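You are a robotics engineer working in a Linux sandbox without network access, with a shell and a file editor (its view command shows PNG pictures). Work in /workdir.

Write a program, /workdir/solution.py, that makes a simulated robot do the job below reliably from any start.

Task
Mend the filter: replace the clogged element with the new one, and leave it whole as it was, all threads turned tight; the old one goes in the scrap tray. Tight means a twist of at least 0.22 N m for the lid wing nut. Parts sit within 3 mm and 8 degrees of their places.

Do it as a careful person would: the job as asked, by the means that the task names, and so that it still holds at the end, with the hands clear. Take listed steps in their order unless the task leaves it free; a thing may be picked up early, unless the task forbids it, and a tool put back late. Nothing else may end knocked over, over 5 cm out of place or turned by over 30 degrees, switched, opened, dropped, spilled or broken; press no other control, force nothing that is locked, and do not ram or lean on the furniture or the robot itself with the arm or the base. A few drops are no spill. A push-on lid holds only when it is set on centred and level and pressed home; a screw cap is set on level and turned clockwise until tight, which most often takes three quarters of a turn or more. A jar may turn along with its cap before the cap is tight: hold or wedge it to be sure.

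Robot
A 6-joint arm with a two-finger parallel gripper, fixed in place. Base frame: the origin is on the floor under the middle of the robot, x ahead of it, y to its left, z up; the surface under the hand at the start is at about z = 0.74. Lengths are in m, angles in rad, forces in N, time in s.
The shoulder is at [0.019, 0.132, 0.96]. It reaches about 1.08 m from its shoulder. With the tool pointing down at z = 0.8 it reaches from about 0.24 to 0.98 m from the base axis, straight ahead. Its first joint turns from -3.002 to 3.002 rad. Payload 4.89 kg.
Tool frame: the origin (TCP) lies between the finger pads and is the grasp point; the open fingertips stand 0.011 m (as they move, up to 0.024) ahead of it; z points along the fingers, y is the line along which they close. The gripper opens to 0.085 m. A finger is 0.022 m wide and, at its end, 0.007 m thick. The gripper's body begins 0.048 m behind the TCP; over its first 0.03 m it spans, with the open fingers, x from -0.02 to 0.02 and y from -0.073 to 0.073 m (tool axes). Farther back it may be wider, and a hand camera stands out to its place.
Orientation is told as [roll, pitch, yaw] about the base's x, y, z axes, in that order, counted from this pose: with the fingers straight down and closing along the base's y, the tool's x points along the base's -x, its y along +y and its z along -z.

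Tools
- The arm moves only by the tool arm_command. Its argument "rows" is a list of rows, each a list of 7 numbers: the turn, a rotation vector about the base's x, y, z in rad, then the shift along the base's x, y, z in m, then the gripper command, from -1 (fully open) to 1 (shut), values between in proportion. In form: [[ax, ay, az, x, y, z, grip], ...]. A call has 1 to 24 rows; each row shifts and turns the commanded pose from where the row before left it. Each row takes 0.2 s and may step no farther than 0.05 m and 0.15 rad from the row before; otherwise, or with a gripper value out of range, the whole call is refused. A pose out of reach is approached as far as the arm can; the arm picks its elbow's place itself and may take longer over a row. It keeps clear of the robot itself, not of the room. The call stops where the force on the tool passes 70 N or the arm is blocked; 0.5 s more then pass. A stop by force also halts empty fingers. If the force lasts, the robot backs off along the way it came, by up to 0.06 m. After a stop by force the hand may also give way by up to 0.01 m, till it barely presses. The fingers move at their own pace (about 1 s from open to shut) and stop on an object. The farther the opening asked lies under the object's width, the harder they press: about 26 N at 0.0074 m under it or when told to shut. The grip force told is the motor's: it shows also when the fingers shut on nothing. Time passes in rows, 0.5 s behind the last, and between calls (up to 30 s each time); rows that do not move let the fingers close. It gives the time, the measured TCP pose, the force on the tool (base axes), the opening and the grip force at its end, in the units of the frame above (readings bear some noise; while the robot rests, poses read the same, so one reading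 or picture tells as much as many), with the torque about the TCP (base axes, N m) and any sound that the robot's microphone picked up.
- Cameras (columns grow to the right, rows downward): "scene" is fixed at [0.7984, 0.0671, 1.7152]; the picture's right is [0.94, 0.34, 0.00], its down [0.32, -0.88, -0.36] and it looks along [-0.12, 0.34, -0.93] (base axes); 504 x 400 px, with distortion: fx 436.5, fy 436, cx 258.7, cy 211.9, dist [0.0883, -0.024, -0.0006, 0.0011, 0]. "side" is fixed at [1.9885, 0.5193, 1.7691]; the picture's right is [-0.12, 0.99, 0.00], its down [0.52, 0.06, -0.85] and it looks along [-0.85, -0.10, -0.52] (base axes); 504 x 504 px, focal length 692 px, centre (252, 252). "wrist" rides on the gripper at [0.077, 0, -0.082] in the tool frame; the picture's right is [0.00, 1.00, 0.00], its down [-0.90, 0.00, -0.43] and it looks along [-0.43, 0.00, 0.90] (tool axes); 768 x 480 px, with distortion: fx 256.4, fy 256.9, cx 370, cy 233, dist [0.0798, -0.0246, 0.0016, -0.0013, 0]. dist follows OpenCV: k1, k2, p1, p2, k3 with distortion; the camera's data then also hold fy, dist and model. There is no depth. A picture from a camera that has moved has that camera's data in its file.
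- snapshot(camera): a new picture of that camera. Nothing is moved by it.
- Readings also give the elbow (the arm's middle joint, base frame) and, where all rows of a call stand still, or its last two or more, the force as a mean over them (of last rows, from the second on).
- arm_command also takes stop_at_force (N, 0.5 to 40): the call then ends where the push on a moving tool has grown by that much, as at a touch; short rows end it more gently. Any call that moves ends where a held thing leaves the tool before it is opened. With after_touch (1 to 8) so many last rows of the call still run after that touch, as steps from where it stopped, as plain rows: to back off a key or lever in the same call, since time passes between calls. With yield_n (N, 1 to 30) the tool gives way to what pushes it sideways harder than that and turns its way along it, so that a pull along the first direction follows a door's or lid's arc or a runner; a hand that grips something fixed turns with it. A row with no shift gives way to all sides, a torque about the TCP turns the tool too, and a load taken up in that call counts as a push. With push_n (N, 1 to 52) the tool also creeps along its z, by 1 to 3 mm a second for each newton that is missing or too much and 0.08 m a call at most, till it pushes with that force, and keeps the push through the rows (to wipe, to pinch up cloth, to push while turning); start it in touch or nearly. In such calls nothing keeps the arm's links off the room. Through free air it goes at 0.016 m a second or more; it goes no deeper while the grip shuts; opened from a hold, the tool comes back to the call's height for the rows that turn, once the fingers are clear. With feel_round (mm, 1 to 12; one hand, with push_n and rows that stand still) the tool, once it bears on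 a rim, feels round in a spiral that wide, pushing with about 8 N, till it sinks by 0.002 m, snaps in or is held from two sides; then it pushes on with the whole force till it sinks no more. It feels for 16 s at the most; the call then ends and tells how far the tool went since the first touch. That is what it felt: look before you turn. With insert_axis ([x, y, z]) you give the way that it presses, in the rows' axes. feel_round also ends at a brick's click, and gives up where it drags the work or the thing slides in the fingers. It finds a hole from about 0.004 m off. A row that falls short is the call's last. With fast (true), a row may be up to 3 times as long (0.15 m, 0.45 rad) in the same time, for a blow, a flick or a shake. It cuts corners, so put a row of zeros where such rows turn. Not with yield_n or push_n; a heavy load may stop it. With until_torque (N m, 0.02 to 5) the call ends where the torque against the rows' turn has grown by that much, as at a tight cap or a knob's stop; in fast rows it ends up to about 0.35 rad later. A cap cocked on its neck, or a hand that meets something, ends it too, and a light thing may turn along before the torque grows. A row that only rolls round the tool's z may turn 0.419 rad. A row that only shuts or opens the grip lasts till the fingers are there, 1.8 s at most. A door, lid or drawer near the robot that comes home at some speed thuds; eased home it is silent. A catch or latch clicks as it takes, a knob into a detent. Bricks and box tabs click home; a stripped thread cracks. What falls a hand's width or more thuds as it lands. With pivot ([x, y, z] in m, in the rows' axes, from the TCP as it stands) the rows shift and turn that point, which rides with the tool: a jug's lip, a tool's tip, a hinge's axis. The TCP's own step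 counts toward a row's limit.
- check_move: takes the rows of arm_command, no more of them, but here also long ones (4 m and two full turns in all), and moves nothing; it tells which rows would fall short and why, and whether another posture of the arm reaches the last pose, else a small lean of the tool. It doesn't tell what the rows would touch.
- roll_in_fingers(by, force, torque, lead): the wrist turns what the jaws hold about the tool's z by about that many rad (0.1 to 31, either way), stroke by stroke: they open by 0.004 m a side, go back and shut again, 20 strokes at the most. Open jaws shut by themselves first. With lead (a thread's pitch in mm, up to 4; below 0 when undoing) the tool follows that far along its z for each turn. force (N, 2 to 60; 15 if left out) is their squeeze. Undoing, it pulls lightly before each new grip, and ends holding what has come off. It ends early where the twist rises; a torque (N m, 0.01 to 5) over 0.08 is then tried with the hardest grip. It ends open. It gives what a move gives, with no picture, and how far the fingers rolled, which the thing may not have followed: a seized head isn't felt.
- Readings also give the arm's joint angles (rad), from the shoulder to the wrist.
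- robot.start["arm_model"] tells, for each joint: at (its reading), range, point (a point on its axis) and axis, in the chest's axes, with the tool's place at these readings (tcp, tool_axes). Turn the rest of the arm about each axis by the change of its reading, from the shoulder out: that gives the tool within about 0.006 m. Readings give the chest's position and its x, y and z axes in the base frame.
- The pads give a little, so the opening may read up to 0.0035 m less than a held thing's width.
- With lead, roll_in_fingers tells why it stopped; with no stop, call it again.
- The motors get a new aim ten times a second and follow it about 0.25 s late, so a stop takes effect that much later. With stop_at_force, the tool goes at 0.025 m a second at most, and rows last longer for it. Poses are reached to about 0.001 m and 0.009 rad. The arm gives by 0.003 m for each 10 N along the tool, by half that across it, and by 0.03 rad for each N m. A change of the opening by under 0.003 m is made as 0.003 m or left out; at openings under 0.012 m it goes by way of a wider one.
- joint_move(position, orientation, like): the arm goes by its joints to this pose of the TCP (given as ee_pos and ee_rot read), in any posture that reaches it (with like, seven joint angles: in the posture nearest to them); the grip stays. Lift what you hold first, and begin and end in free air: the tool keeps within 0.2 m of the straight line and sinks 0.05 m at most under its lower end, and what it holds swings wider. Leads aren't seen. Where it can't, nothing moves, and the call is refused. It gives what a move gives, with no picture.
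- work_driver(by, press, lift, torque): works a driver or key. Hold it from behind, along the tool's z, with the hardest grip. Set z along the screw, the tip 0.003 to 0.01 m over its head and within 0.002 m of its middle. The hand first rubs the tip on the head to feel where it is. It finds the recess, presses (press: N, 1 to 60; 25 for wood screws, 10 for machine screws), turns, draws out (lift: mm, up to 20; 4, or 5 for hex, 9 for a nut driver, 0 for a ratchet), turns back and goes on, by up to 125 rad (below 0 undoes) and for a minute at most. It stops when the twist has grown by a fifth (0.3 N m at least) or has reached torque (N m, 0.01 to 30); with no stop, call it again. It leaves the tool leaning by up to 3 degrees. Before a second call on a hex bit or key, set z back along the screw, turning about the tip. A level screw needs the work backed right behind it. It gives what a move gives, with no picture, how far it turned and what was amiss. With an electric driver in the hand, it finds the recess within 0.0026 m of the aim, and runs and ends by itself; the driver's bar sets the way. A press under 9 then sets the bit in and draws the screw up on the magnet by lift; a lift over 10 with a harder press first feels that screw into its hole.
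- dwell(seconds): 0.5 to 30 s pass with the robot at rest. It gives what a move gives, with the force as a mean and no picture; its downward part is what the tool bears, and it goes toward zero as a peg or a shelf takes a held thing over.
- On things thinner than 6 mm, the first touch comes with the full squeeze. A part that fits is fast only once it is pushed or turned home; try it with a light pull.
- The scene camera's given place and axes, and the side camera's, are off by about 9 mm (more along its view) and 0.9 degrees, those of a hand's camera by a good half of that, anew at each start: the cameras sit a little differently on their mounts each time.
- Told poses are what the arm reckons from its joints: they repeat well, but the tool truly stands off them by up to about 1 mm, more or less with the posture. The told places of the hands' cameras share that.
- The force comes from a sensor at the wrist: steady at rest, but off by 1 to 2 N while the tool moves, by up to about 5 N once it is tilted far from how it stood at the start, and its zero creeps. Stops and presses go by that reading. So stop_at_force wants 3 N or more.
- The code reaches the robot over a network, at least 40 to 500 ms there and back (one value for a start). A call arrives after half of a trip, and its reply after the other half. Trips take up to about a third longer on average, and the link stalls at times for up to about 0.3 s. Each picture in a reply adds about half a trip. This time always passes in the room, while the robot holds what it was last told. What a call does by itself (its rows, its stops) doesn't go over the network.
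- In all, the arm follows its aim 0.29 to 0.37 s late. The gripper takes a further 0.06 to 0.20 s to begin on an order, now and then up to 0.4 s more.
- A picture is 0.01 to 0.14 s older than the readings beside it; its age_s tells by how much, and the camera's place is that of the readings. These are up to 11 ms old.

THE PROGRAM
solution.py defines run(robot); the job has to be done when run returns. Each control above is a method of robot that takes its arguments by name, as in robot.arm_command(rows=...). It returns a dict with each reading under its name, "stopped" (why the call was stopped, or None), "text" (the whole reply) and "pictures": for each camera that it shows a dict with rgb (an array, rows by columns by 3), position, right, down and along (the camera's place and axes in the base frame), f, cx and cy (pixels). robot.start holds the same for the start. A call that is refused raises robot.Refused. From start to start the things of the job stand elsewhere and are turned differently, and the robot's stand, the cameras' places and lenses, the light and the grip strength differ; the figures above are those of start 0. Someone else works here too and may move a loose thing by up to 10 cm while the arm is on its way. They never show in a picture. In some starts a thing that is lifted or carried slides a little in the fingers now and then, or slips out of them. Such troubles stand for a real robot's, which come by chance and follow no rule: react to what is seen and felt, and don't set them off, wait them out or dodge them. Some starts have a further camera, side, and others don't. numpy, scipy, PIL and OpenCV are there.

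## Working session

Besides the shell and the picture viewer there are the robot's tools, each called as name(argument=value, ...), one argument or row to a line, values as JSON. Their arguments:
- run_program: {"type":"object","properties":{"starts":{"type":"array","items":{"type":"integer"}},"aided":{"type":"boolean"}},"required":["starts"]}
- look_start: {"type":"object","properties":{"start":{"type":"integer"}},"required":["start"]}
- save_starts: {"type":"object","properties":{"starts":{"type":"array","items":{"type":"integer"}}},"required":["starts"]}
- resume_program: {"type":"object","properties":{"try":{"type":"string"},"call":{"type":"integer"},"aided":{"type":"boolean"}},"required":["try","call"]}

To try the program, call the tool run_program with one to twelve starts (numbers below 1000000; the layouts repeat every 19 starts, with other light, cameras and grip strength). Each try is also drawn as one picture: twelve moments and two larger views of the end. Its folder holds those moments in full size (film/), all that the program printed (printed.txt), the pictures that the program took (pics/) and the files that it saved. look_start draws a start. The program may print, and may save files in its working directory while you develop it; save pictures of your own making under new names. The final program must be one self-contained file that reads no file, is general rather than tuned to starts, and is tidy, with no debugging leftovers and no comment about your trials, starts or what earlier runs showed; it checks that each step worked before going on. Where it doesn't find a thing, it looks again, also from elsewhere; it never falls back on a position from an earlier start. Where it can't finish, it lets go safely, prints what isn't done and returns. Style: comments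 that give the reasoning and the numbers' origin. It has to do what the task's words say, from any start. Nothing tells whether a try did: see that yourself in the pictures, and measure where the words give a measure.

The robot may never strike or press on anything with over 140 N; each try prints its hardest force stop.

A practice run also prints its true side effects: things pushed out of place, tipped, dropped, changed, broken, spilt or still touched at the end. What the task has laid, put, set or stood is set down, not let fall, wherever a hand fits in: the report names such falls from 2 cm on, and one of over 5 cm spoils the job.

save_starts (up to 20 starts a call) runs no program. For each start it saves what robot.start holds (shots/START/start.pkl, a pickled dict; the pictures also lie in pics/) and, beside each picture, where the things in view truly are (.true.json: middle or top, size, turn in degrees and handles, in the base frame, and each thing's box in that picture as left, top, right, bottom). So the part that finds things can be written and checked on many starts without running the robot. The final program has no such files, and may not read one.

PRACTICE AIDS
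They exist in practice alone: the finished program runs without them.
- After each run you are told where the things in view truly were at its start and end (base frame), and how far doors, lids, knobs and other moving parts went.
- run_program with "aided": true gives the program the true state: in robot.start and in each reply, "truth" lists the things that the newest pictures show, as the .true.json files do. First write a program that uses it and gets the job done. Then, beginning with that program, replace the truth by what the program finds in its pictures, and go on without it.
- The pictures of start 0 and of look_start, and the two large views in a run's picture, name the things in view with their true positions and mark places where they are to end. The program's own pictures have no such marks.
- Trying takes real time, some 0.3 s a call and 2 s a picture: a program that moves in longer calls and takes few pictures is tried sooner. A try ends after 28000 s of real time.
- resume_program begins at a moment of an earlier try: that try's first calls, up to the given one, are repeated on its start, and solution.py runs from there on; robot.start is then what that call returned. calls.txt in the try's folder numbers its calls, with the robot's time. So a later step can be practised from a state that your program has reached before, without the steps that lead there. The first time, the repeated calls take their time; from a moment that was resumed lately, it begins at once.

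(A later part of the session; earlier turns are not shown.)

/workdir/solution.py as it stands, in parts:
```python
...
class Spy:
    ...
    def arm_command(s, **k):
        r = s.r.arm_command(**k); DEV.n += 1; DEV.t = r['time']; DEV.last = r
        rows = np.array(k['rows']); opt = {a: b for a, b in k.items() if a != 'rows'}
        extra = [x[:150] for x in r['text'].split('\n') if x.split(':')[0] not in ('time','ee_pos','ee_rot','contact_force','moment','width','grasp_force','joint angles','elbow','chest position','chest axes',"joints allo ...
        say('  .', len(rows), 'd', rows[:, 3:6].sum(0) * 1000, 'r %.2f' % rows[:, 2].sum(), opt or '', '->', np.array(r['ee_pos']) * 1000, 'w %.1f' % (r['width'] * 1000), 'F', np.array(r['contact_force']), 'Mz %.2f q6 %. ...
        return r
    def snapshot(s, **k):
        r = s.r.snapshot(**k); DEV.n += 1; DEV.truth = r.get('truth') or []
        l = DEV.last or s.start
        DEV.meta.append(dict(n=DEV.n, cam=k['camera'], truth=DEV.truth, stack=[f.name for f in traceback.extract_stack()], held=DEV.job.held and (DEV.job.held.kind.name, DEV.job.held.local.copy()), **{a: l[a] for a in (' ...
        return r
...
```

```bash
cd /workdir && grep -v '   \. ' runs/014_start6/log.txt | cut -c1-200 | head -230
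```

```text
  0    0  > survey
 27   47   track wing nut 3 pic 10 s 0.44 c 0.00 moved [ 0.  -0.  -0.5] -0.1 err [0.3 1.2 0. ] yaw -0.0 tilt 0
 27   47   track wing nut 3 pic 10 s 0.44 c 0.00 moved [-0. -0.  0.] 0.2 err [0.4 1.1 0.5] yaw 0.3 tilt 0
 27   47   candidates scrap tray [(array([574.1,  78.9, 739.9]), np.True_, 'err [ 0.1 -0.1  0.4] yaw 0.2 tilt 0')] cpu 0.7
 27   47   candidates new element [(array([691.1, 247.9, 739.6]), np.True_, 'err [ 0.   1.  -0.4] yaw 0.0 tilt 0')] cpu 2.0
 27   47  STEP DONE 1
 27   47  > take_off wing nut
 27   47   > unscrew wing nut
 27   47    > reach wing nut
 27   47     grip cost 0.64 opening 37 lean 0 cpu 0.0
 30   60     track housing 1 pic 11 s 0.47 c 0.92 moved [ 0.2  0.2 -0. ] -0.5 err [ 0.6  1.4 -0. ] yaw -0.5 tilt 0
 30   60     track wing nut 1 pic 11 s 0.59 c 0.00 moved [ 0. -0.  0.] 1.2 err [0.9 1.1 0. ] yaw 0.6 tilt 0
 32   64     track housing 1 pic 12 s 0.46 c 0.94 moved [ 0.3 -0.2  0. ] 0.9 err [1.  1.3 0. ] yaw 0.4 tilt 0
 32   64     track wing nut 1 pic 12 s 0.47 c 0.00 moved [ 0. -0.  0.] -1.2 err [0.8 1.6 0. ] yaw 0.3 tilt 0
 32   64     track housing 2 pic 12 s 0.46 c 0.94 moved [-0.2  0.  -0. ] -0.3 err [0.8 1.4 0. ] yaw 0.1 tilt 0
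 32   64     track wing nut 2 pic 12 s 0.54 c 0.00 moved [ 0. -0.  0.] 0.5 err [ 1.   1.4 -0.1] yaw 0.5 tilt 0
 82  162   > park
 82  162    > choose_spot
 82  162    = spot [141.1 -28.3   0.3] cpu 0.6
 82  162    > set_down
 85  167     inhand wing nut pic 13 s 0.35 [-0.6  0.7 -2.1] [0.2 0.9 7.9] working err [-0.9  0.5 -2.2] yaw 22.0 tilt 0
 86  172     > let_go
 89  175      track wing nut 1 pic 14 s 0.64 c 0.78 moved [0.6 0.3 0. ] -21.1 err [-0.5  0.6  0.5] yaw 0.9 tilt 0
 89  175  STEP DONE 2
 89  175  > take_off wing nut
 89  175   > unscrew wing nut
 89  175    > reach wing nut
 89  175     grip cost 0.59 opening 37 lean 0 cpu 0.0
 92  181     track housing 1 pic 15 s 0.65 c 0.91 moved [0.2 0.6 0.1] -0.1 err [0.  0.9 0.1] yaw -0.0 tilt 0
 92  181     track wing nut 1 pic 15 s 0.56 c 0.00 moved [ 0. -0. -0.] 0.4 err [0.2 1.1 0.8] yaw 0.6 tilt 0
 94  185     track housing 1 pic 16 s 0.62 c 0.83 moved [ 0.2 -0.3 -0. ] 0.1 err [0.3 0.6 0.1] yaw 0.1 tilt 0
 94  185     track wing nut 1 pic 16 s 0.54 c 0.00 moved [ 0.  -0.   0.1] -0.3 err [0.6 0.7 0.8] yaw 0.4 tilt 0
 94  185     track housing 2 pic 16 s 0.61 c 0.81 moved [-0.2  0.2  0. ] -0.1 err [0.2 0.8 0.1] yaw 0.0 tilt 0
 94  185     track wing nut 2 pic 16 s 0.54 c 0.00 moved [ 0. -0.  0.] 0.1 err [0.5 0.8 0.9] yaw 0.4 tilt 0
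144  283   > park
144  283    > choose_spot
144  283    = spot [-142.2    0.    -0.6] cpu 0.3
144  283    > set_down
147  287     inhand wing nut pic 17 s 0.38 [-1.3  0.3 -0.7] [ 0.  -1.   9.2] working err [-0.7 -0.8 -0.5] yaw 22.0 tilt 0
148  291     > let_go
151  294      track wing nut 1 pic 18 s 0.70 c 0.76 moved [ 0.5  1.2 -0. ] -21.6 err [-0.3  1.   0.5] yaw 0.4 tilt 0
151  294  STEP DONE 3
151  294  > take_off lid
151  294   > pick lid
151  294    > reach lid
151  294     grip cost 0.39 opening 85 lean 0 cpu 0.0
154  299     track housing 1 pic 19 s 0.51 c 0.93 moved [-0.5  0.1 -0. ] -0.0 err [-0.3 -0.2  0.1] yaw 0.0 tilt 0
154  299     track lid 1 pic 19 s 0.55 c 0.00 moved [0.3 0.1 0.1] -0.1 err [0.2 0.9 0.2] yaw -0.1 tilt 0
156  302     track housing 1 pic 20 s 0.49 c 0.93 moved [-0.  -0.2  0. ] 0.1 err [-0.3 -0.5  0.1] yaw 0.1 tilt 0
156  302     track lid 1 pic 20 s 0.56 c 0.00 moved [ 0.1  0.3 -0.3] -0.1 err [ 0.2  0.8 -0.1] yaw -0.1 tilt 0
156  302     track housing 2 pic 20 s 0.50 c 0.94 moved [0.  0.2 0. ] 0.0 err [-0.4 -0.4  0.1] yaw 0.1 tilt 0
156  302     track lid 2 pic 20 s 0.55 c 0.00 moved [ 0. -0. -0.] -0.0 err [ 0.2  0.9 -0.1] yaw -0.1 tilt 0
159  311   > park
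159  311    > choose_spot
159  311    = spot [ 169.  -142.1    0.4] cpu 0.1
159  311    > set_down
162  315     inhand lid pic 21 s 0.48 [-0.2 -0.1 -0.1] [ 0.2 -0.1 -0.1] working err [0.4 0.3 0.1] yaw 0.3 tilt 0
163  320     > let_go
166  323      track lid 1 pic 22 s 0.60 c 0.95 moved [ 0.   0.2 -0.3] 0.3 err [-0.1  0.6 -0.3] yaw 0.0 tilt 0
166  323  STEP DONE 4
166  323  > take_off spring
166  323   > pick spring
166  323    > reach spring
166  323     grip cost 0.68 opening 41 lean 0 cpu 0.3
169  328     track housing 1 pic 23 s 0.53 c 0.93 moved [0.3 0.1 0.1] -0.2 err [-0.  -0.2  0.2] yaw -0.1 tilt 0
169  328     track spring 1 pic 23 s 0.72 c 0.00 moved [0.2 0.1 0. ] -0.5 err [0.3 0.8 0.8] yaw 0.0 tilt 0
171  332     track housing 1 pic 24 s 0.53 c 0.93 moved [-0.1 -0.   0.1] -0.0 err [-0.1 -0.3  0.4] yaw -0.1 tilt 0
171  332     track spring 1 pic 24 s 0.57 c 0.00 moved [-0.2 -0.1  0. ] -1.1 err [0.1 0.7 0.9] yaw 0.0 tilt 0
171  332     track housing 2 pic 24 s 0.53 c 0.93 moved [ 0.  -0.   0.2] 0.0 err [-0.1 -0.3  0.6] yaw -0.1 tilt 0
171  332     track spring 2 pic 24 s 0.63 c 0.00 moved [0. 0. 0.] -1.5 err [0.1 0.7 1.2] yaw 0.0 tilt 0
174  338   > park
174  338    > choose_spot
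174  338    = spot [126.5  42.4  -0.7] cpu 0.2
174  338    > set_down
178  345     inhand spring pic 25 s 0.54 [-1.7  0.1  3.8] [ 0.  -8.1  0.4] NOT WORKING err [ 0.4 -2.  -2.2] yaw 0.0 tilt 0
179  350     > let_go
182  353      track spring 1 pic 26 s 0.68 c 0.77 moved [0.  3.1 0. ] 0.0 err [0.1 0.5 0.5] yaw 0.0 tilt 0
182  353  STEP DONE 5
182  353  > scrap
182  353   > fetch clogged element
182  353    > pick clogged element
182  353     > reach clogged element
182  353      grip cost 0.51 opening 69 lean 0 cpu 0.2
185  359      track housing 1 pic 27 s 0.54 c 0.96 moved [-0.2  0.   0.1] -0.2 err [-0.3 -0.2  0.7] yaw -0.3 tilt 0
185  359      track clogged element 1 pic 27 s 0.51 c 0.00 moved [-0.   0.1 -0.1] 0.8 err [-0.4  1.   0.6] yaw 0.0 tilt 0
187  363      track housing 1 pic 28 s 0.52 c 0.95 moved [ 0.1 -0.1  0.1] -0.0 err [-0.3 -0.2  0.8] yaw -0.3 tilt 0
187  363      track clogged element 1 pic 28 s 0.50 c 0.00 moved [-0.3 -0.2 -0.1] 1.4 err [-0.6  0.7  0.6] yaw 0.0 tilt 0
187  363      track housing 2 pic 28 s 0.53 c 0.95 moved [-0.1 -0.1  0.2] -0.0 err [-0.3 -0.2  1. ] yaw -0.3 tilt 0
187  363      track clogged element 2 pic 28 s 0.51 c 0.00 moved [ 0.1  0.  -0.3] 1.3 err [-0.5  0.8  0.4] yaw 0.0 tilt 0
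190  370     !! Setback a part slipped out of the fingers
190  370  > recover
190  370   > withdraw
192  373   > find clogged element
199  387    candidates clogged element [] cpu 1.5
199  387    track clogged element 3 pic 31 s 0.52 c 0.00 moved [ 0.8 -0.2 -0.4] 29.5 err [0.4 0.7 0.6] yaw 0.0 tilt 0
204  398    track clogged element 2 pic 33 s 0.55 c 0.00 moved [-0.2 -0.1 -0.3] 1.4 err [0.1 0.6 0.2] yaw 0.0 tilt 0
204  398  > scrap
204  398   > fetch clogged element
204  398    > pick clogged element
204  398     > reach clogged element
204  398      grip cost 0.59 opening 69 lean 0 cpu 0.2
207  402      track housing 1 pic 34 s 0.55 c 0.95 moved [ 0.2 -0.1  0.1] -0.1 err [-0.2 -0.3  1.1] yaw -0.4 tilt 0
207  402      track clogged element 1 pic 34 s 0.54 c 0.00 moved [ 0.  -0.1 -0.1] -1.3 err [0.3 0.5 0.3] yaw 0.0 tilt 0
209  406      track housing 1 pic 35 s 0.52 c 0.95 moved [-0.2  0.2 -0. ] 0.1 err [-0.3 -0.1  1.1] yaw -0.3 tilt 0
209  406      track clogged element 1 pic 35 s 0.50 c 0.00 moved [-0.1 -0.1 -0. ] -0.3 err [0.1 0.6 0.2] yaw 0.0 tilt 0
209  406      track housing 2 pic 35 s 0.52 c 0.95 moved [ 0.  -0.1  0.1] -0.0 err [-0.3 -0.2  1.2] yaw -0.4 tilt 0
209  406      track clogged element 2 pic 35 s 0.51 c 0.00 moved [ 0.   0.  -0.2] -3.0 err [0.2 0.5 0.1] yaw 0.0 tilt 0
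216  419   inhand clogged element pic 36 s 0.66 [0.7 0.4 0.2] [-0.2 -0.1 -0.1] working err [0.3 0.1 0.3] yaw 0.0 tilt 0
216  419   track scrap tray 1 pic 36 s 0.68 c 0.90 moved [ 1.   1.2 -0.2] 0.0 err [1.1 1.2 0.2] yaw 0.2 tilt 0
216  419   > set_down
217  419    inhand clogged element pic 37 s 0.65 [0.7 0.4 0.1] [-0.2 -0.1 -0.1] working err [0.3 0.1 0.3] yaw 0.0 tilt 0
218  424    > let_go
221  427     track clogged element 1 pic 38 s 0.63 c 0.74 moved [-0.7  0.9  0.4] -2.6 err [-0.1  1.   0.3] yaw 0.0 tilt 0
221  427  STEP DONE 6
221  427  > fit new element housing
221  427   > fetch new element
221  427    > pick new element
221  427     > reach new element
221  427      grip cost 0.20 opening 69 lean 0 cpu 0.2
224  431      track new element 1 pic 39 s 0.59 c 0.86 moved [-0.4 -0.4 -0. ] -2.7 err [-0.3  0.6 -0.5] yaw 0.0 tilt 0
226  435      track new element 1 pic 40 s 0.58 c 0.87 moved [-0.  -0.1  0.4] -0.5 err [-0.4  0.5 -0.1] yaw 0.0 tilt 0
226  435      track new element 2 pic 40 s 0.58 c 0.88 moved [-0.  -0.   0.1] 0.1 err [-0.4  0.5 -0. ] yaw 0.0 tilt 0
228  438      colour at grip 0.83
230  442   > insert housing
233  445    inhand new element pic 42 s 0.60 [ 0.4  0.2 -0.4] [ 0.2  0.3 -0.1] working err [-0.3  0.5 -0.2] yaw 0.0 tilt 0
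233  445    track housing 1 pic 42 s 0.51 c 0.94 moved [-0.1  0.3  0.1] 0.0 err [-0.5  0.1  1.2] yaw -0.3 tilt 0
235  448    inhand new element pic 43 s 0.61 [ 0.4  0.3 -0.5] [-0.   0.2  0. ] working err [ 0.4  0.  -0. ] yaw 0.0 tilt 1
235  448    track housing 1 pic 43 s 0.50 c 0.95 moved [0.2 0.1 0. ] -0.1 err [-0.4  0.2  1.3] yaw -0.4 tilt 0
235  448    track housing 2 pic 43 s 0.51 c 0.95 moved [ 0.  -0.   0.1] 0.1 err [-0.4  0.2  1.3] yaw -0.3 tilt 0
238  462   > let_go housing
241  465    track housing 1 pic 44 s 0.53 c 0.95 moved [-0.2 -0.3  0. ] -0.1 err [-0.5 -0.1  1.3] yaw -0.4 tilt 0
241  465    track new element 1 pic 44 s 0.64 c 0.00 moved [-0.6  0.  -0.4] -0.4 err [-0.9 -0.2  0.9] yaw 0.0 tilt 0
241  465  STEP DONE 7
241  465  > fit spring new element
241  465   > fetch spring
241  465    > pick spring
241  465     > reach spring
241  465      grip cost 0.18 opening 41 lean 0 cpu 0.2
244  471      track spring 1 pic 45 s 0.66 c 0.80 moved [ 0.1 -0.2 -0. ] -0.0 err [0.2 0.3 0.5] yaw 0.0 tilt 0
246  475      track spring 1 pic 46 s 0.51 c 0.80 moved [ 0.   0.3 -0. ] -0.1 err [0.2 0.6 0.5] yaw 0.0 tilt 0
246  475      track spring 2 pic 46 s 0.58 c 0.81 moved [-0.  -0.2 -0.1] -0.0 err [0.2 0.4 0.4] yaw 0.0 tilt 0
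248  478      colour at grip 0.79
250  481   > insert new element
254  488    inhand spring pic 48 s 0.58 [-1.9  0.7  1.7] [ 0.1 -3.2  0.5] working err [-0.6 -0.3 -0.5] yaw 0.0 tilt 0
254  488    track housing 1 pic 48 s 0.48 c 0.96 moved [ 0.  -0.1  0. ] 0.0 err [-0.4 -0.2  1.4] yaw -0.4 tilt 0
254  488    track new element 1 pic 48 s 0.60 c 0.00 moved [-0.2  0.  -0.2] -0.1 err [-1.  -0.3  0.7] yaw 0.0 tilt 0
256  490    inhand spring pic 49 s 0.51 [-0.6 -0.2  1.2] [-0.  -0.9  0. ] working err [-0.8  0.4  0.2] yaw 0.0 tilt 0
256  490    track housing 1 pic 49 s 0.47 c 0.95 moved [ 0.2  0.1 -0. ] -0.0 err [-0.2 -0.2  1.4] yaw -0.4 tilt 0
256  490    track new element 1 pic 49 s 0.58 c 0.00 moved [-0.1 -0.1 -0.2] 0.3 err [-0.9 -0.4  0.6] yaw 0.0 tilt 0
256  490    track housing 2 pic 49 s 0.47 c 0.95 moved [-0.1 -0.   0. ] 0.0 err [-0.3 -0.2  1.4] yaw -0.4 tilt 0
256  490    track new element 2 pic 49 s 0.62 c 0.00 moved [ 0.2  0.1 -0.3] 0.0 err [-0.8 -0.3  0.2] yaw 0.0 tilt 0
258  495   > let_go housing
261  498    track housing 1 pic 50 s 0.50 c 0.93 moved [ 0.1 -0.1 -0. ] 0.0 err [-0.2 -0.3  1.3] yaw -0.4 tilt 0
261  498    track spring 1 pic 50 s 0.56 c 0.00 moved [-0.6 -0.1  0. ] -0.0 err [-1.5 -0.5  0.7] yaw 0.0 tilt 0
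261  498  STEP DONE 8
261  498  > fit_lid
264  502   track housing 1 pic 51 s 0.54 c 0.93 moved [-0.   0.1  0.1] 0.0 err [-0.3 -0.2  1.4] yaw -0.4 tilt 0
264  502   track spring 1 pic 51 s 0.54 c 0.00 moved [-0.1 -0.4  0. ] -0.4 err [-1.8 -0.7  0.9] yaw 0.0 tilt 0
264  502   > fit lid housing
264  502    > fetch lid
264  502     > pick lid
264  502      > reach lid
264  502       grip cost 0.41 opening 85 lean 0 cpu 0.0
267  506       track lid 1 pic 52 s 0.61 c 0.94 moved [-0.1  0.3 -0. ] 0.0 err [-0.2  0.8 -0.3] yaw 0.1 tilt 0
269  510       track lid 1 pic 53 s 0.62 c 0.96 moved [-0.2 -0.2  0. ] -0.1 err [-0.3  0.7 -0.2] yaw -0.1 tilt 0
269  510       track lid 2 pic 53 s 0.61 c 0.96 moved [0. 0. 0.] 0.0 err [-0.3  0.7 -0.2] yaw -0.0 tilt 0
271  514       colour at grip 0.96
273  518    > insert housing
276  522     inhand lid pic 55 s 0.42 [0.1 0.1 0. ] [-0.1  0.3  0.1] working err [0.2 0.1 0. ] yaw 0.4 tilt 0
276  522     track housing 1 pic 55 s 0.48 c 0.78 moved [ 0.5 -0.1  0. ] 0.1 err [ 0.2 -0.3  1.5] yaw -0.2 tilt 0
278  525     inhand lid pic 56 s 0.42 [ 0.5  0.3 -0.1] [-0.2  0.4  0.2] working err [ 0.6  0.9 -0.7] yaw -0.1 tilt 0
278  525     track housing 1 pic 56 s 0.44 c 0.80 moved [-0.3 -0.1  0. ] 0.3 err [-0.2 -0.6  1.5] yaw 0.1 tilt 0
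278  525     track housing 2 pic 56 s 0.48 c 0.79 moved [0.2 0.2 0.1] -0.1 err [-0.1 -0.5  1.6] yaw -0.1 tilt 0
281  535    > let_go housing
284  539     track housing 1 pic 57 s 0.51 c 0.93 moved [-0.5  0.  -0. ] 0.1 err [-0.5 -0.6  1.5] yaw 0.1 tilt 0
284  539     track lid 1 pic 57 s 0.56 c 0.00 moved [-0.5 -0.2 -0.6] -0.3 err [0.2 0.2 1. ] yaw -0.2 tilt 0
284  539  STEP DONE 9
284  539  > screw_on wing nut
284  539   > fetch wing nut
284  539    > pick wing nut
284  539     > reach wing nut
284  539      grip cost 0.74 opening 37 lean 0 cpu 0.1
287  545      track wing nut 1 pic 58 s 0.71 c 0.81 moved [0.3 0.3 0. ] 0.2 err [-0.2  0.9  0.5] yaw 1.1 tilt 0
289  548      track wing nut 1 pic 59 s 0.58 c 0.79 moved [-0.2 -0.2  0. ] -0.1 err [-0.4  0.8  0.5] yaw 1.0 tilt 0
289  548      track wing nut 2 pic 59 s 0.63 c 0.79 moved [0.  0.1 0. ] 0.0 err [-0.4  0.8  0.5] yaw 1.0 tilt 0
291  551      colour at grip 0.73
293  555   > insert housing
296  561    inhand wing nut pic 61 s 0.57 [-0.8  0.   0.1] [-0.2  1.3  0.9] working err [-0.2 -0.4  0.3] yaw 0.7 tilt 1
296  561    track housing 1 pic 61 s 0.60 c 0.91 moved [0.8 0.3 0. ] -0.1 err [ 0.3 -0.2  1.6] yaw -0.1 tilt 0
298  564    inhand wing nut pic 62 s 0.56 [-0.8  0.1 -0.3] [-0.3  1.2  1. ] working err [-0.3 -0.9 -0.3] yaw 1.3 tilt 0
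298  564    track housing 1 pic 62 s 0.62 c 0.86 moved [ 0.  -0.1 -0. ] 0.0 err [ 0.3 -0.4  1.6] yaw -0.0 tilt 0
298  564    track housing 2 pic 62 s 0.61 c 0.86 moved [-0.   0.1  0. ] -0.0 err [ 0.3 -0.3  1.6] yaw -0.0 tilt 0
354  692   > tighten wing nut
361  699    track housing 1 pic 63 s 0.57 c 0.95 moved [-0.2  0.3  0. ] -0.2 err [0.1 1.  1.6] yaw -0.2 tilt 0
361  699    track wing nut 1 pic 63 s 0.54 c 0.00 moved [-0.  -0.  -0.3] 5.1 err [0.3 0.8 1.9] yaw 0.6 tilt 0
361  699  STEP DONE 10
361  699  > screw_on wing nut
361  699   > fetch wing nut
361  699    > pick wing nut
361  699     > reach wing nut
361  699      grip cost 0.22 opening 37 lean 0 cpu 0.0
364  704      track wing nut 1 pic 64 s 0.74 c 0.76 moved [ 0.1 -0.3  0. ] -0.5 err [-0.2  0.8  0.5] yaw -0.1 tilt 0
366  707      track wing nut 1 pic 65 s 0.68 c 0.75 moved [-0.1  0.1  0. ] -0.1 err [-0.3  0.9  0.5] yaw -0.2 tilt 0
366  707      track wing nut 2 pic 65 s 0.71 c 0.74 moved [ 0. -0.  0.] 0.0 err [-0.3  0.8  0.6] yaw -0.2 tilt 0
368  710      colour at grip 0.41
370  714   > insert housing
373  718    inhand wing nut pic 67 s 0.52 [-0.2 -0.   0.5] [ 0.   0.5 -0.4] working err [ 0.2 -0.2  0.2] yaw -0.4 tilt 0
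373  718    track housing 1 pic 67 s 0.55 c 0.90 moved [-0.6 -0.9 -0. ] 0.1 err [-0.5  0.1  1.6] yaw -0.1 tilt 0
375  720    inhand wing nut pic 68 s 0.55 [ 0.4  0.  -1. ] [-0.2  0.4  0.5] working err [-0.1  0.1  0.2] yaw 0.1 tilt 0
375  720    track housing 1 pic 68 s 0.58 c 0.89 moved [ 0.   0.2 -0. ] -0.0 err [-0.5  0.2  1.6] yaw -0.1 tilt 0
375  720    track housing 2 pic 68 s 0.56 c 0.90 moved [ 0. -0. -0.] -0.0 err [-0.5  0.1  1.5] yaw -0.2 tilt 0
430  839   > tighten wing nut
436  846    track housing 1 pic 69 s 0.51 c 0.89 moved [-0.1  0.3  0. ] -0.4 err [-0.7  0.4  1.6] yaw -0.6 tilt 0
436  846    track wing nut 1 pic 69 s 0.54 c 0.00 moved [ 0.  -0.   0.1] 3.6 err [-1.1  0.7  2.1] yaw -1.3 tilt 0
436  846  STEP DONE 11
436  846  > leave
436  846   > withdraw
```

View /workdir/runs/014_start6/film.png

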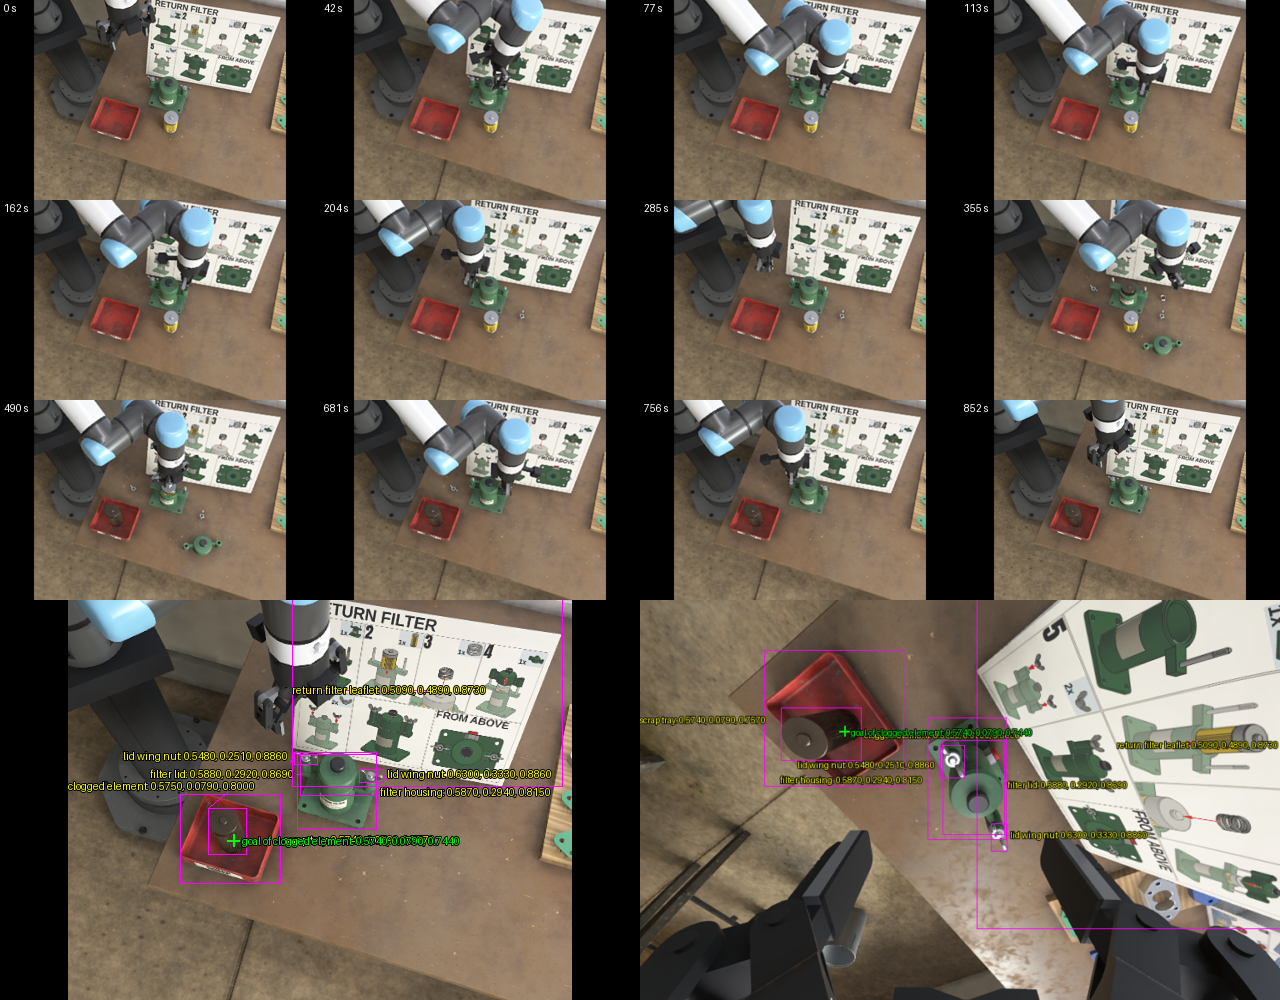

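```bash
cd /workdir && grep -v '   \. ' runs/014_start1/log.txt | grep -v ' track \|grip cost\|> pick\|> reach\|> fetch\|choose_spot' | cut -c1-200 | head -120
```

```text
  0    0  > survey
 27   47   candidates scrap tray [(array([538.7,  43.8, 740.1]), np.True_, 'err [-0.3 -0.2  0.6] yaw -0.1 tilt 0')] cpu 0.7
 27   47   candidates new element [(array([728.4, 330.7, 740.1]), np.True_, 'err [0.3 0.7 0.1] yaw 0.0 tilt 0')] cpu 2.0
 27   47  STEP DONE 1
 27   47  > take_off wing nut
 27   47   > unscrew wing nut
 82  158   > park
 82  158    = spot [126.9  42.5  -0.1] cpu 0.5
 82  158    > set_down
 85  164     inhand wing nut pic 13 s 0.58 [-0.8  0.  -1. ] [-0.2 -0.1  6.1] working err [ 0.4  0.7 -1.1] yaw 5.5 tilt 0
 86  169     > let_go
 89  172  STEP DONE 2
 89  172  > take_off wing nut
 89  172   > unscrew wing nut
144  277   > park
144  277    = spot [-141.9   -0.1    0.1] cpu 0.3
144  277    > set_down
147  281     inhand wing nut pic 17 s 0.59 [-0.5 -0.1 -0.5] [-0.2 -1.1 10. ] working err [ 0.5  0.6 -0.6] yaw 9.1 tilt 0
148  285     > let_go
151  289  STEP DONE 3
151  289  > take_off lid
159  305    !! Setback a part slipped out of the fingers
159  305  > recover
159  305   > withdraw
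161  308   > find lid
168  323    candidates lid [] cpu 0.8
173  332  > take_off lid
180  348    !! Setback a part slipped out of the fingers
180  348  > recover
180  348   > withdraw
182  352   > find lid
189  366    candidates lid [] cpu 0.7
194  376  > take_off lid
202  393   > park
202  393    = spot [  85.  -142.4   -1.3] cpu 0.0
202  393    > set_down
205  397     inhand lid pic 35 s 0.54 [ 0.  -0.2  0.1] [0.4 0.3 0.1] working err [-0.5  0.3  0.7] yaw -0.4 tilt 0
206  401     > let_go
209  404  STEP DONE 4
209  404  > take_off spring
217  418   > park
217  418    = spot [-112.8   55.6   -0.7] cpu 0.2
217  418    > set_down
221  423     inhand spring pic 39 s 0.70 [-0.7  0.4  0.7] [ 0.  -6.2  0.2] working err [-0.7  0.2  0.6] yaw 0.0 tilt 0
222  427     > let_go
225  430  STEP DONE 5
225  430  > scrap
237  451   inhand clogged element pic 43 s 0.66 [ 0.2 -0.2 -0.2] [0.2 0.1 0. ] working err [-0.2  0.7  0.7] yaw 0.0 tilt 0
237  451   > set_down
239  453    inhand clogged element pic 44 s 0.67 [ 0.6 -0.5 -0.2] [0.2 0.1 0. ] working err [0.  0.3 1.2] yaw 0.0 tilt 0
240  457    > let_go
243  460  STEP DONE 6
243  460  > fit new element housing
250  472      colour at grip 0.85
252  475   > insert housing
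256  481    inhand new element pic 49 s 0.65 [ 0.5 -0.1 -0.7] [ 0.4 -0.2  0.3] working err [-0.7  0.1  0.7] yaw 0.0 tilt 0
258  484    inhand new element pic 50 s 0.63 [ 0.2 -0.3 -0.6] [ 0.3 -0.2  0.3] working err [-0.6  1.   0.7] yaw 0.0 tilt 0
261  497   > let_go housing
264  500  STEP DONE 7
264  500  > fit spring new element
271  511      colour at grip 0.72
273  514   > insert new element
277  519    inhand spring pic 55 s 0.67 [-0.8  0.2 -1.7] [ 0.  -6.6  0.1] working err [-0.7  0.5 -1.8] yaw 0.0 tilt 1
279  522    inhand spring pic 56 s 0.56 [ 2.5  0.1 -0.6] [ 0.1  1.1 -0.1] working err [ 0.1  0.3 -2.1] yaw 0.0 tilt 0
281  526   > let_go housing
284  530  STEP DONE 8
284  530  > fit_lid
287  533   > fit lid housing
294  544       colour at grip 0.83
296  548    > insert housing
299  552     inhand lid pic 62 s 0.50 [ 0.  -0.1  4.6] [0.1 0.3 2.8] NOT WORKING err [0.2 0.8 0.9] yaw -0.2 tilt 0
301  555     inhand lid pic 63 s 0.49 [ 0.  -0.2  0. ] [-0.1 -0.  -0.1] NOT WORKING err [-0.3  0.5  1.1] yaw -0.4 tilt 1
301  555     !! Setback the lid slid in the fingers
301  555  > recover
301  555   > withdraw
302  557   > park
302  557    = spot [  99.9 -126.4   -2.2] cpu 0.0
302  557    > set_down
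305  561     inhand lid pic 64 s 0.52 [ 0.5  0.2 -0. ] [ 0.  -0.1  0.1] NOT WORKING err [-0.2  0.2  0.5] yaw -0.3 tilt 1
306  565     > let_go
309  568  > fit_lid
312  572   > fit lid housing
319  584       colour at grip 0.83
321  588    > insert housing
324  592     inhand lid pic 70 s 0.47 [-0.2  0.2  0. ] [0.1 0.1 0.1] working err [ 0.3 -0.2  0.8] yaw -0.5 tilt 0
326  595     inhand lid pic 71 s 0.49 [-0.3  0.2 -0.1] [0.1 0.3 0.1] working err [0.  0.2 0.4] yaw -0.5 tilt 1
329  605    > let_go housing
332  608  STEP DONE 9
332  608  > screw_on wing nut
337  618      TRACK FAILED wing nut 1 pic 74 s 0.04 c 0.00 moved [ 0.4  0.1 -0. ] -0.8 err [-89.7  44.2   0.5] yaw -3.9 tilt 0
337  618      > find wing nut
344  631       candidates wing nut [(array([702.9, 332.4, 740. ]), np.True_, 'err [-0.1  0.4  0.5] yaw -0.6 tilt 0')] cpu 1.1
344  631       TRACK FAILED wing nut 3 pic 77 s 0.19 c 0.00 moved [-0.  -0.   0.1] 39.6 err [-110.4  -35.1  142.8] yaw -64.9 tilt 0
344  631       TRACK FAILED wing nut 3 pic 77 s 0.19 c 0.00 moved [-0.1 -0.1  0.1] 165.2 err [ 57.7  58.7 142.3] yaw 55.1 tilt 0
356  652      colour at grip 0.79
358  655   > insert housing
361  662    inhand wing nut pic 83 s 0.61 [ 0.5  0.1 -2.1] [-0.1  0.2  1. ] working err [-0.5  0.4 -0.3] yaw 0.1 tilt 0
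363  664    inhand wing nut pic 84 s 0.63 [ 0.6  0.4 -2. ] [-0.1  0.3  0.7] working err [ 0.3 -0.5 -0.5] yaw 0.0 tilt 0
418  781   > tighten wing nut
429  792  STEP DONE 10
429  792  > screw_on wing nut
436  803      colour at grip 0.72
438  806   > insert housing
441  811    inhand wing nut pic 89 s 0.55 [ 0.4  0.3 -0.4] [0.1 0.3 0.3] working err [0.6 0.4 0.3] yaw -0.2 tilt 0
443  814    inhand wing nut pic 90 s 0.53 [ 0.  -0.1 -0.2] [ 0.   0.8 -0.2] working err [-0.4 -0.1  0.4] yaw -0.3 tilt 0
498  931   > tighten wing nut
505  938  STEP DONE 11
505  938  > leave
505  938   > withdraw
```

```bash
cd /workdir && awk '$1>=33 && $1<=50 || $1>=72 && $1<=88 || $1>=298 && $1<=312 || $1>=345 && $1<=361' runs/014_start6/log.txt | grep '  \. ' | cut -c1-190 | sed 's/  */ /g'
```

```text
 33 67 . 6 d [ -0.2 0.4 -27.8] r -0.01 {'stop_at_force': 4} -> [630.3 333.2 900.5] w 36.9 F [-0.3 0.6 0.3] Mz 0.01 q6 2.67
 34 69 . 1 d [0. 0. 0.] r 0.00 -> [630.2 333.3 900.6] w 16.8 F [ 0. 0.5 -0.3] Mz 0.00 q6 2.68
 35 71 . 9 d [0. 0. 0.] r 3.44 -> [628.7 331. 901.2] w 15.6 F [-3.7 -4.6 2.2] Mz -0.03 q6 -0.77
 36 73 . 1 d [0. 0. 0.] r 0.00 -> [628.7 331. 901.2] w 50.1 F [ 0.1 0.7 -0.4] Mz -0.01 q6 -0.78
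 37 76 . 9 d [0. 0. 0.] r -3.44 -> [629.9 332.8 900.7] w 50.1 F [-0.4 0.4 -0.4] Mz 0.00 q6 2.67
 38 77 . 3 d [0. 0. 0.3] r 0.00 -> [629.9 332.9 900.7] w 50.1 F [-0.2 0.5 -0.3] Mz 0.00 q6 2.67
 39 79 . 1 d [0. 0. 0.] r 0.00 -> [629.9 332.8 900.7] w 16.8 F [-0.2 0.3 -0.5] Mz 0.01 q6 2.67
 40 81 . 8 d [0. 0. 0.] r 3.14 -> [629.1 332.1 901.3] w 16.8 F [-4.4 -3.2 0.4] Mz 0.00 q6 -0.47
 41 83 . 1 d [0. 0. 0.] r 0.00 -> [629.6 332.9 901.1] w 49.5 F [-0.2 0.2 -0.3] Mz 0.00 q6 -0.46
 42 85 . 8 d [0. 0. 0.] r -3.14 -> [629.6 332.9 901.1] w 49.5 F [ 0. 0.5 -0.5] Mz 0.00 q6 2.68
 43 87 . 3 d [0. 0. 0.4] r 0.00 -> [629.6 332.9 901.2] w 49.5 F [-0.2 0.5 -0.5] Mz 0.00 q6 2.67
 44 88 . 1 d [0. 0. 0.] r 0.00 -> [629.8 332.8 901.2] w 16.8 F [ 0.6 -0.5 -0.6] Mz 0.00 q6 2.67
 45 91 . 8 d [0. 0. 0.] r 3.14 -> [629.1 331.9 902. ] w 15.6 F [-5.1 -4.2 0.9] Mz -0.03 q6 -0.47
 46 93 . 1 d [0. 0. 0.] r 0.00 -> [629.1 331.9 902. ] w 50.1 F [ 0.1 0.4 -0.3] Mz 0.00 q6 -0.48
 47 95 . 8 d [0. 0. 0.] r -3.14 -> [629.8 333.3 901.4] w 50.1 F [ 0. 0.6 -0.5] Mz 0.01 q6 2.68
 48 97 . 3 d [0. 0. 0.6] r 0.00 -> [630. 333.3 902.5] w 50.1 F [ 0.1 0.5 -0.5] Mz 0.00 q6 2.68
 49 98 . 1 d [0. 0. 0.] r 0.00 -> [630.2 333.1 902.4] w 15.6 F [ 1.1 -0.5 -0.2] Mz 0.00 q6 2.68
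 50 101 . 8 d [0. 0. 0.] r 3.14 -> [628.7 331.9 902.9] w 15.6 F [-6. -4. 2.4] Mz -0.04 q6 -0.47
 72 144 . 8 d [0. 0. 0.] r 3.14 -> [629. 331.9 904.9] w 15.6 F [-3.6 -1.7 0.6] Mz -0.04 q6 -0.47
 73 145 . 3 d [0. 0. 3.] r 0.00 -> [629. 331.9 904.9] w 15.6 F [-2. -4.5 -5.8] Mz -0.02 q6 -0.47
 74 147 . 3 d [ 0. 0. -3.] r 0.00 -> [629. 331.9 904.9] w 15.6 F [-3. -4.9 0.4] Mz 0.00 q6 -0.47
 75 149 . 1 d [0. 0. 0.] r 0.00 -> [629. 331.9 904.9] w 50.1 F [0.2 0.5 0. ] Mz 0.00 q6 -0.48
 76 151 . 8 d [0. 0. 0.] r -3.14 -> [630.1 333.4 904.6] w 50.1 F [-0.3 0.6 -0.2] Mz 0.01 q6 2.68
 77 153 . 3 d [ 0. 0. -0.1] r 0.00 -> [630.1 333.3 904.7] w 50.1 F [-0.2 0.4 -0.4] Mz 0.00 q6 2.68
 78 154 . 1 d [0. 0. 0.] r 0.00 -> [630.3 333.1 904.7] w 15.6 F [ 0.8 -0.5 -0.1] Mz 0.01 q6 2.68
 79 157 . 8 d [0. 0. 0.] r 3.14 -> [629.2 332.4 904.8] w 15.6 F [-2.1 -2.5 -0.4] Mz 0.01 q6 -0.47
 80 158 . 3 d [0. 0. 3.] r 0.00 -> [629.2 332.6 906.9] w 15.6 F [-1.5 -1.7 -2. ] Mz 0.00 q6 -0.47
 81 160 . 8 d [ 0. -0. 12.] r 0.00 {'stop_at_force': 6} -> [630.6 333. 919.2] w 15.6 F [ 0.1 0.6 -0.8] Mz 0.00 q6 -0.47
 82 162 . 2 d [ 0. -0.1 20. ] r 0.00 -> [630.4 332.8 938.9] w 15.6 F [-0.2 0.2 -0.3] Mz -0.01 q6 -0.47
 83 165 . 10 d [78. 39.4 0. ] r -1.18 -> [708.7 372.2 939.1] w 15.6 F [ 0. 0.7 -0.5] Mz 0.01 q6 0.73
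 84 167 . 5 d [ 0. 0. -118.3] r 0.00 -> [708.1 372.6 820.9] w 15.6 F [-0.2 -0.2 -0.1] Mz 0.00 q6 0.73
 86 172 . 12 d [ 0.3 -0.4 -61.3] r -0.01 {'stop_at_force': 4} -> [709. 372.3 764.3] w 15.6 F [0. 0.8 0.1] Mz 0.01 q6 0.74
 87 173 . 1 d [0. 0. 0.] r 0.00 -> [709. 372.3 764.3] w 36.9 F [ 0.2 0.6 -0.4] Mz 0.01 q6 0.74
 88 175 . 5 d [ 0.4 -0. 67. ] r 0.00 -> [709.1 372.4 831. ] w 36.9 F [-0.3 0.6 -0.5] Mz 0.01 q6 0.74
299 566 . 4 d [-0.2 0.3 -9.1] r -0.01 -> [630.7 333.7 925.4] w 16.8 F [-0.8 0.4 -0.4] Mz 0.01 q6 -0.72
300 568 . 13 d [ -0. 0.2 -21.9] r 0.00 {'stop_at_force': 4} -> [630.8 333.5 914.7] w 16.8 F [-1.1 0.1 -0.6] Mz 0.01 q6 -0.72
301 574 . 3 d [0. 0. 0.] r 0.00 {'push_n': 6, 'feel_round': 3} -> [630.4 332.8 906.3] w 16.8 F [-1.4 0.3 -0.6] Mz 0.02 q6 -0.73 the tool went since the first touch: [-0.0001, -0.0005,
302 575 . 1 d [0. 0. 0.] r 0.00 -> [630.4 332.8 906.4] w 36.9 F [-1.5 0.5 -0.4] Mz 0.01 q6 -0.73
303 577 . 2 d [-0.1 -0.1 1.4] r 0.00 -> [630.4 332.9 907.3] w 36.9 F [-1.1 0.4 -0.3] Mz 0.01 q6 -0.73
304 578 . 1 d [0. 0. 0.] r 0.00 -> [630.4 332.9 907.3] w 16.8 F [-1. 0.1 -0.3] Mz 0.01 q6 -0.73
305 580 . 3 d [ 0. 0. -1.] r 0.00 -> [630.4 332.9 907.3] w 16.8 F [-1.4 0.2 2.3] Mz 0.00 q6 -0.73
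306 584 . 16 d [0. 0. 0.] r -3.14 {'until_torque': 0.15} -> [630.4 332.8 906.9] w 16.8 F [-0.6 0.2 -0.4] Mz 0.04 q6 2.42
307 586 . 1 d [0. 0. 0.] r 0.00 -> [630.4 332.8 906.9] w 50.1 F [-0.6 0.1 -0.2] Mz 0.01 q6 2.42
308 588 . 8 d [0. 0. 0.] r 3.14 -> [630.4 332.9 907. ] w 50.1 F [-0.6 0.4 -0.3] Mz -0.01 q6 -0.73
309 590 . 3 d [0. 0. 0.3] r 0.00 -> [630.5 332.9 906.8] w 50.1 F [-0.9 0.5 -0.3] Mz -0.01 q6 -0.73
310 591 . 1 d [0. 0. 0.] r 0.00 -> [630.5 332.9 906.8] w 16.8 F [-0.6 0.3 -0.1] Mz -0.01 q6 -0.73
311 592 . 3 d [ 0. 0. -1.] r 0.00 -> [630.5 332.9 906.8] w 16.8 F [-0.9 0.2 2.2] Mz 0.00 q6 -0.73
312 597 . 16 d [0. 0. 0.] r -3.14 {'until_torque': 0.15} -> [630.3 332.9 906.2] w 16.8 F [-0.7 0.6 0.1] Mz 0.04 q6 2.41
345 673 . 3 d [ 0. 0. -1.3] r 0.00 -> [630.3 333.3 903. ] w 49.5 F [-0.7 0.1 -0.5] Mz 0.00 q6 -0.73
346 674 . 1 d [0. 0. 0.] r 0.00 -> [630.4 333.3 903.2] w 16.8 F [ 0.1 -0.2 -0.2] Mz 0.00 q6 -0.73
347 676 . 3 d [0. 0. 0.] r 0.00 -> [630.4 333.3 903.2] w 16.8 F [-0.1 -0.4 -0.2] Mz 0.01 q6 -0.73
348 681 . 16 d [0. 0. 0.] r -3.14 {'until_torque': 0.15} -> [630.1 332.9 902.6] w 16.8 F [-0.2 -0.2 -0.2] Mz 0.03 q6 2.41
349 683 . 1 d [0. 0. 0.] r 0.00 -> [630.5 333. 903.3] w 50.1 F [-0.2 0.6 -0.3] Mz 0.01 q6 2.41
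350 686 . 8 d [0. 0. 0.] r 3.14 -> [630.5 333. 903.3] w 50.1 F [-0.4 0.3 -0.4] Mz 0.01 q6 -0.73
351 687 . 3 d [0. 0. 0.5] r 0.00 -> [630.4 333. 903.4] w 50.1 F [-0.5 0.2 -0.5] Mz 0.01 q6 -0.72
352 689 . 1 d [0. 0. 0.] r 0.00 -> [630.3 333.1 904.3] w 16.8 F [-1.1 0.8 1.8] Mz -0.01 q6 -0.72
353 690 . 3 d [0. 0. 0.] r 0.00 -> [630.3 333.1 904.3] w 16.8 F [-0.6 1. 1.9] Mz -0.01 q6 -0.72
354 692 . 16 d [0. 0. 0.] r -3.14 {'until_torque': 0.15} -> [630.2 333. 904.3] w 15.6 F [-0.6 0.6 -0.3] Mz -0.15 q6 -0.25 stopped in row 3: the torque grew by the amount asked; the co
355 693 . 1 d [0. 0. 0.] r -0.08 -> [630.2 333. 904.3] w 15.9 F [-0.4 0.1 -0.3] Mz 0.18 q6 -0.18
356 694 . 1 d [0. 0. 0.] r -0.08 -> [630.2 333. 904.3] w 15.9 F [ 0.2 0.3 -0.5] Mz 0.25 q6 -0.11
357 695 . 1 d [0. 0. 0.] r -0.08 -> [630.3 333. 904.3] w 15.9 F [ 0.1 0.7 -0.2] Mz 0.34 q6 -0.03
358 696 . 1 d [0. 0. 0.] r -0.08 -> [630.3 333. 904.3] w 15.9 F [ 0.1 0.3 -0.4] Mz 0.44 q6 0.05
359 697 . 1 d [0. 0. 0.] r 0.00 -> [630.3 333. 904.2] w 36.0 F [-0.3 0.4 -0.4] Mz 0.00 q6 0.06
360 699 . 5 d [ 0.1 0.2 70. ] r 0.00 -> [630. 333.1 975. ] w 36.0 F [-0.1 0.4 -0.5] Mz -0.01 q6 0.06
```

```bash
cd /workdir && sed -n '33,36p;352,358p' runs/014_start6/calls.txt | cut -c1-150; cat > dev/exp_tight.py <<'EOF'
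import numpy as np
def run(robot):
    log=open('log.txt','w')
    st={'a':0}
    def tr():
        t=robot.snapshot(camera='wrist')['truth']
        return [(x['name'][-7:],x['yaw'],round(x['centre'][2]*1000,2)) for x in t if x['name'] in('lid wing nut','filter housing','filter lid')]
    def step(a,g=1,snap=True,n=1):
        r=robot.arm_command(rows=[[0,0,a/n,0,0,0,g]]*n); m0=r['moment'][2]; st['a']+=a
        r=robot.dwell(seconds=1.0); m1=r['moment'][2]
        print('cmd %.2f yaw %.3f Mz %.3f -> %.3f w %.1f'%(st['a'],r['ee_rot'][2],m0,m1,r['width']*1000),r['contact_force'],tr() if snap else '',file=log,flush=True)
        return m0,m1
    step(0); 
    for i in range(30):
        m0,m1=step(-0.05)
        if m1>0.42 or m0>0.55: break
    r=robot.dwell(seconds=5); print('after 5 s',r['moment'],tr(),file=log)
    for i in range(36):
        m0,m1=step(0.05)
EOF
cp dev/exp_tight.py solution.py
```

```text
33 67.3 s arm_command
34 68.7 s arm_command
35 71.4 s arm_command
36 73.4 s arm_command
352 688.6 s arm_command
353 690.0 s arm_command
354 691.7 s arm_command
355 692.7 s arm_command
356 693.7 s arm_command
357 694.7 s arm_command
358 695.7 s arm_command
```

resume_program(
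  try="014_start6",
  call=34,
  aided=true,
)

```text
start 6: the program ran to its end; ended at 274 s after 203 calls; force stops 0; side effects: rf nut1 is still touched; picture: runs/015_start6/film.png
truly, at the start (base frame, m): new element middle [0.691, 0.247, 0.796], turned 44.0 degrees; filter lid middle [0.588, 0.291, 0.869], turned 45.0 degrees; lid wing nut middle [0.547, 0.25, 0.886], turned 45.0 degrees; lid wing nut middle [0.629, 0.332, 0.886], turned 45.0 degrees; scrap top [0.574, 0.079, 0.744], turned 45.0 degrees; filter housing middle [0.586, 0.293, 0.815], turned 45.0 degrees; scrap tray middle [0.574, 0.079, 0.757], turned 45.0 degrees; return filter leaflet middle [0.509, 0.489, 0.873], turned 51.0 degrees
truly, at the end (base frame, m): new element middle [0.691, 0.247, 0.796], turned 44.0 degrees; filter lid middle [0.591, 0.274, 0.869], turned 37.0 degrees; lid wing nut middle [0.544, 0.239, 0.886], turned 37.0 degrees; lid wing nut middle [0.637, 0.309, 0.887], turned 144.0 degrees; scrap top [0.574, 0.079, 0.744], turned 45.0 degrees; filter housing middle [0.589, 0.276, 0.815], turned 37.0 degrees; return filter leaflet middle [0.509, 0.489, 0.873], turned 51.0 degrees; scrap tray middle [0.574, 0.079, 0.757], turned 45.0 degrees
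```

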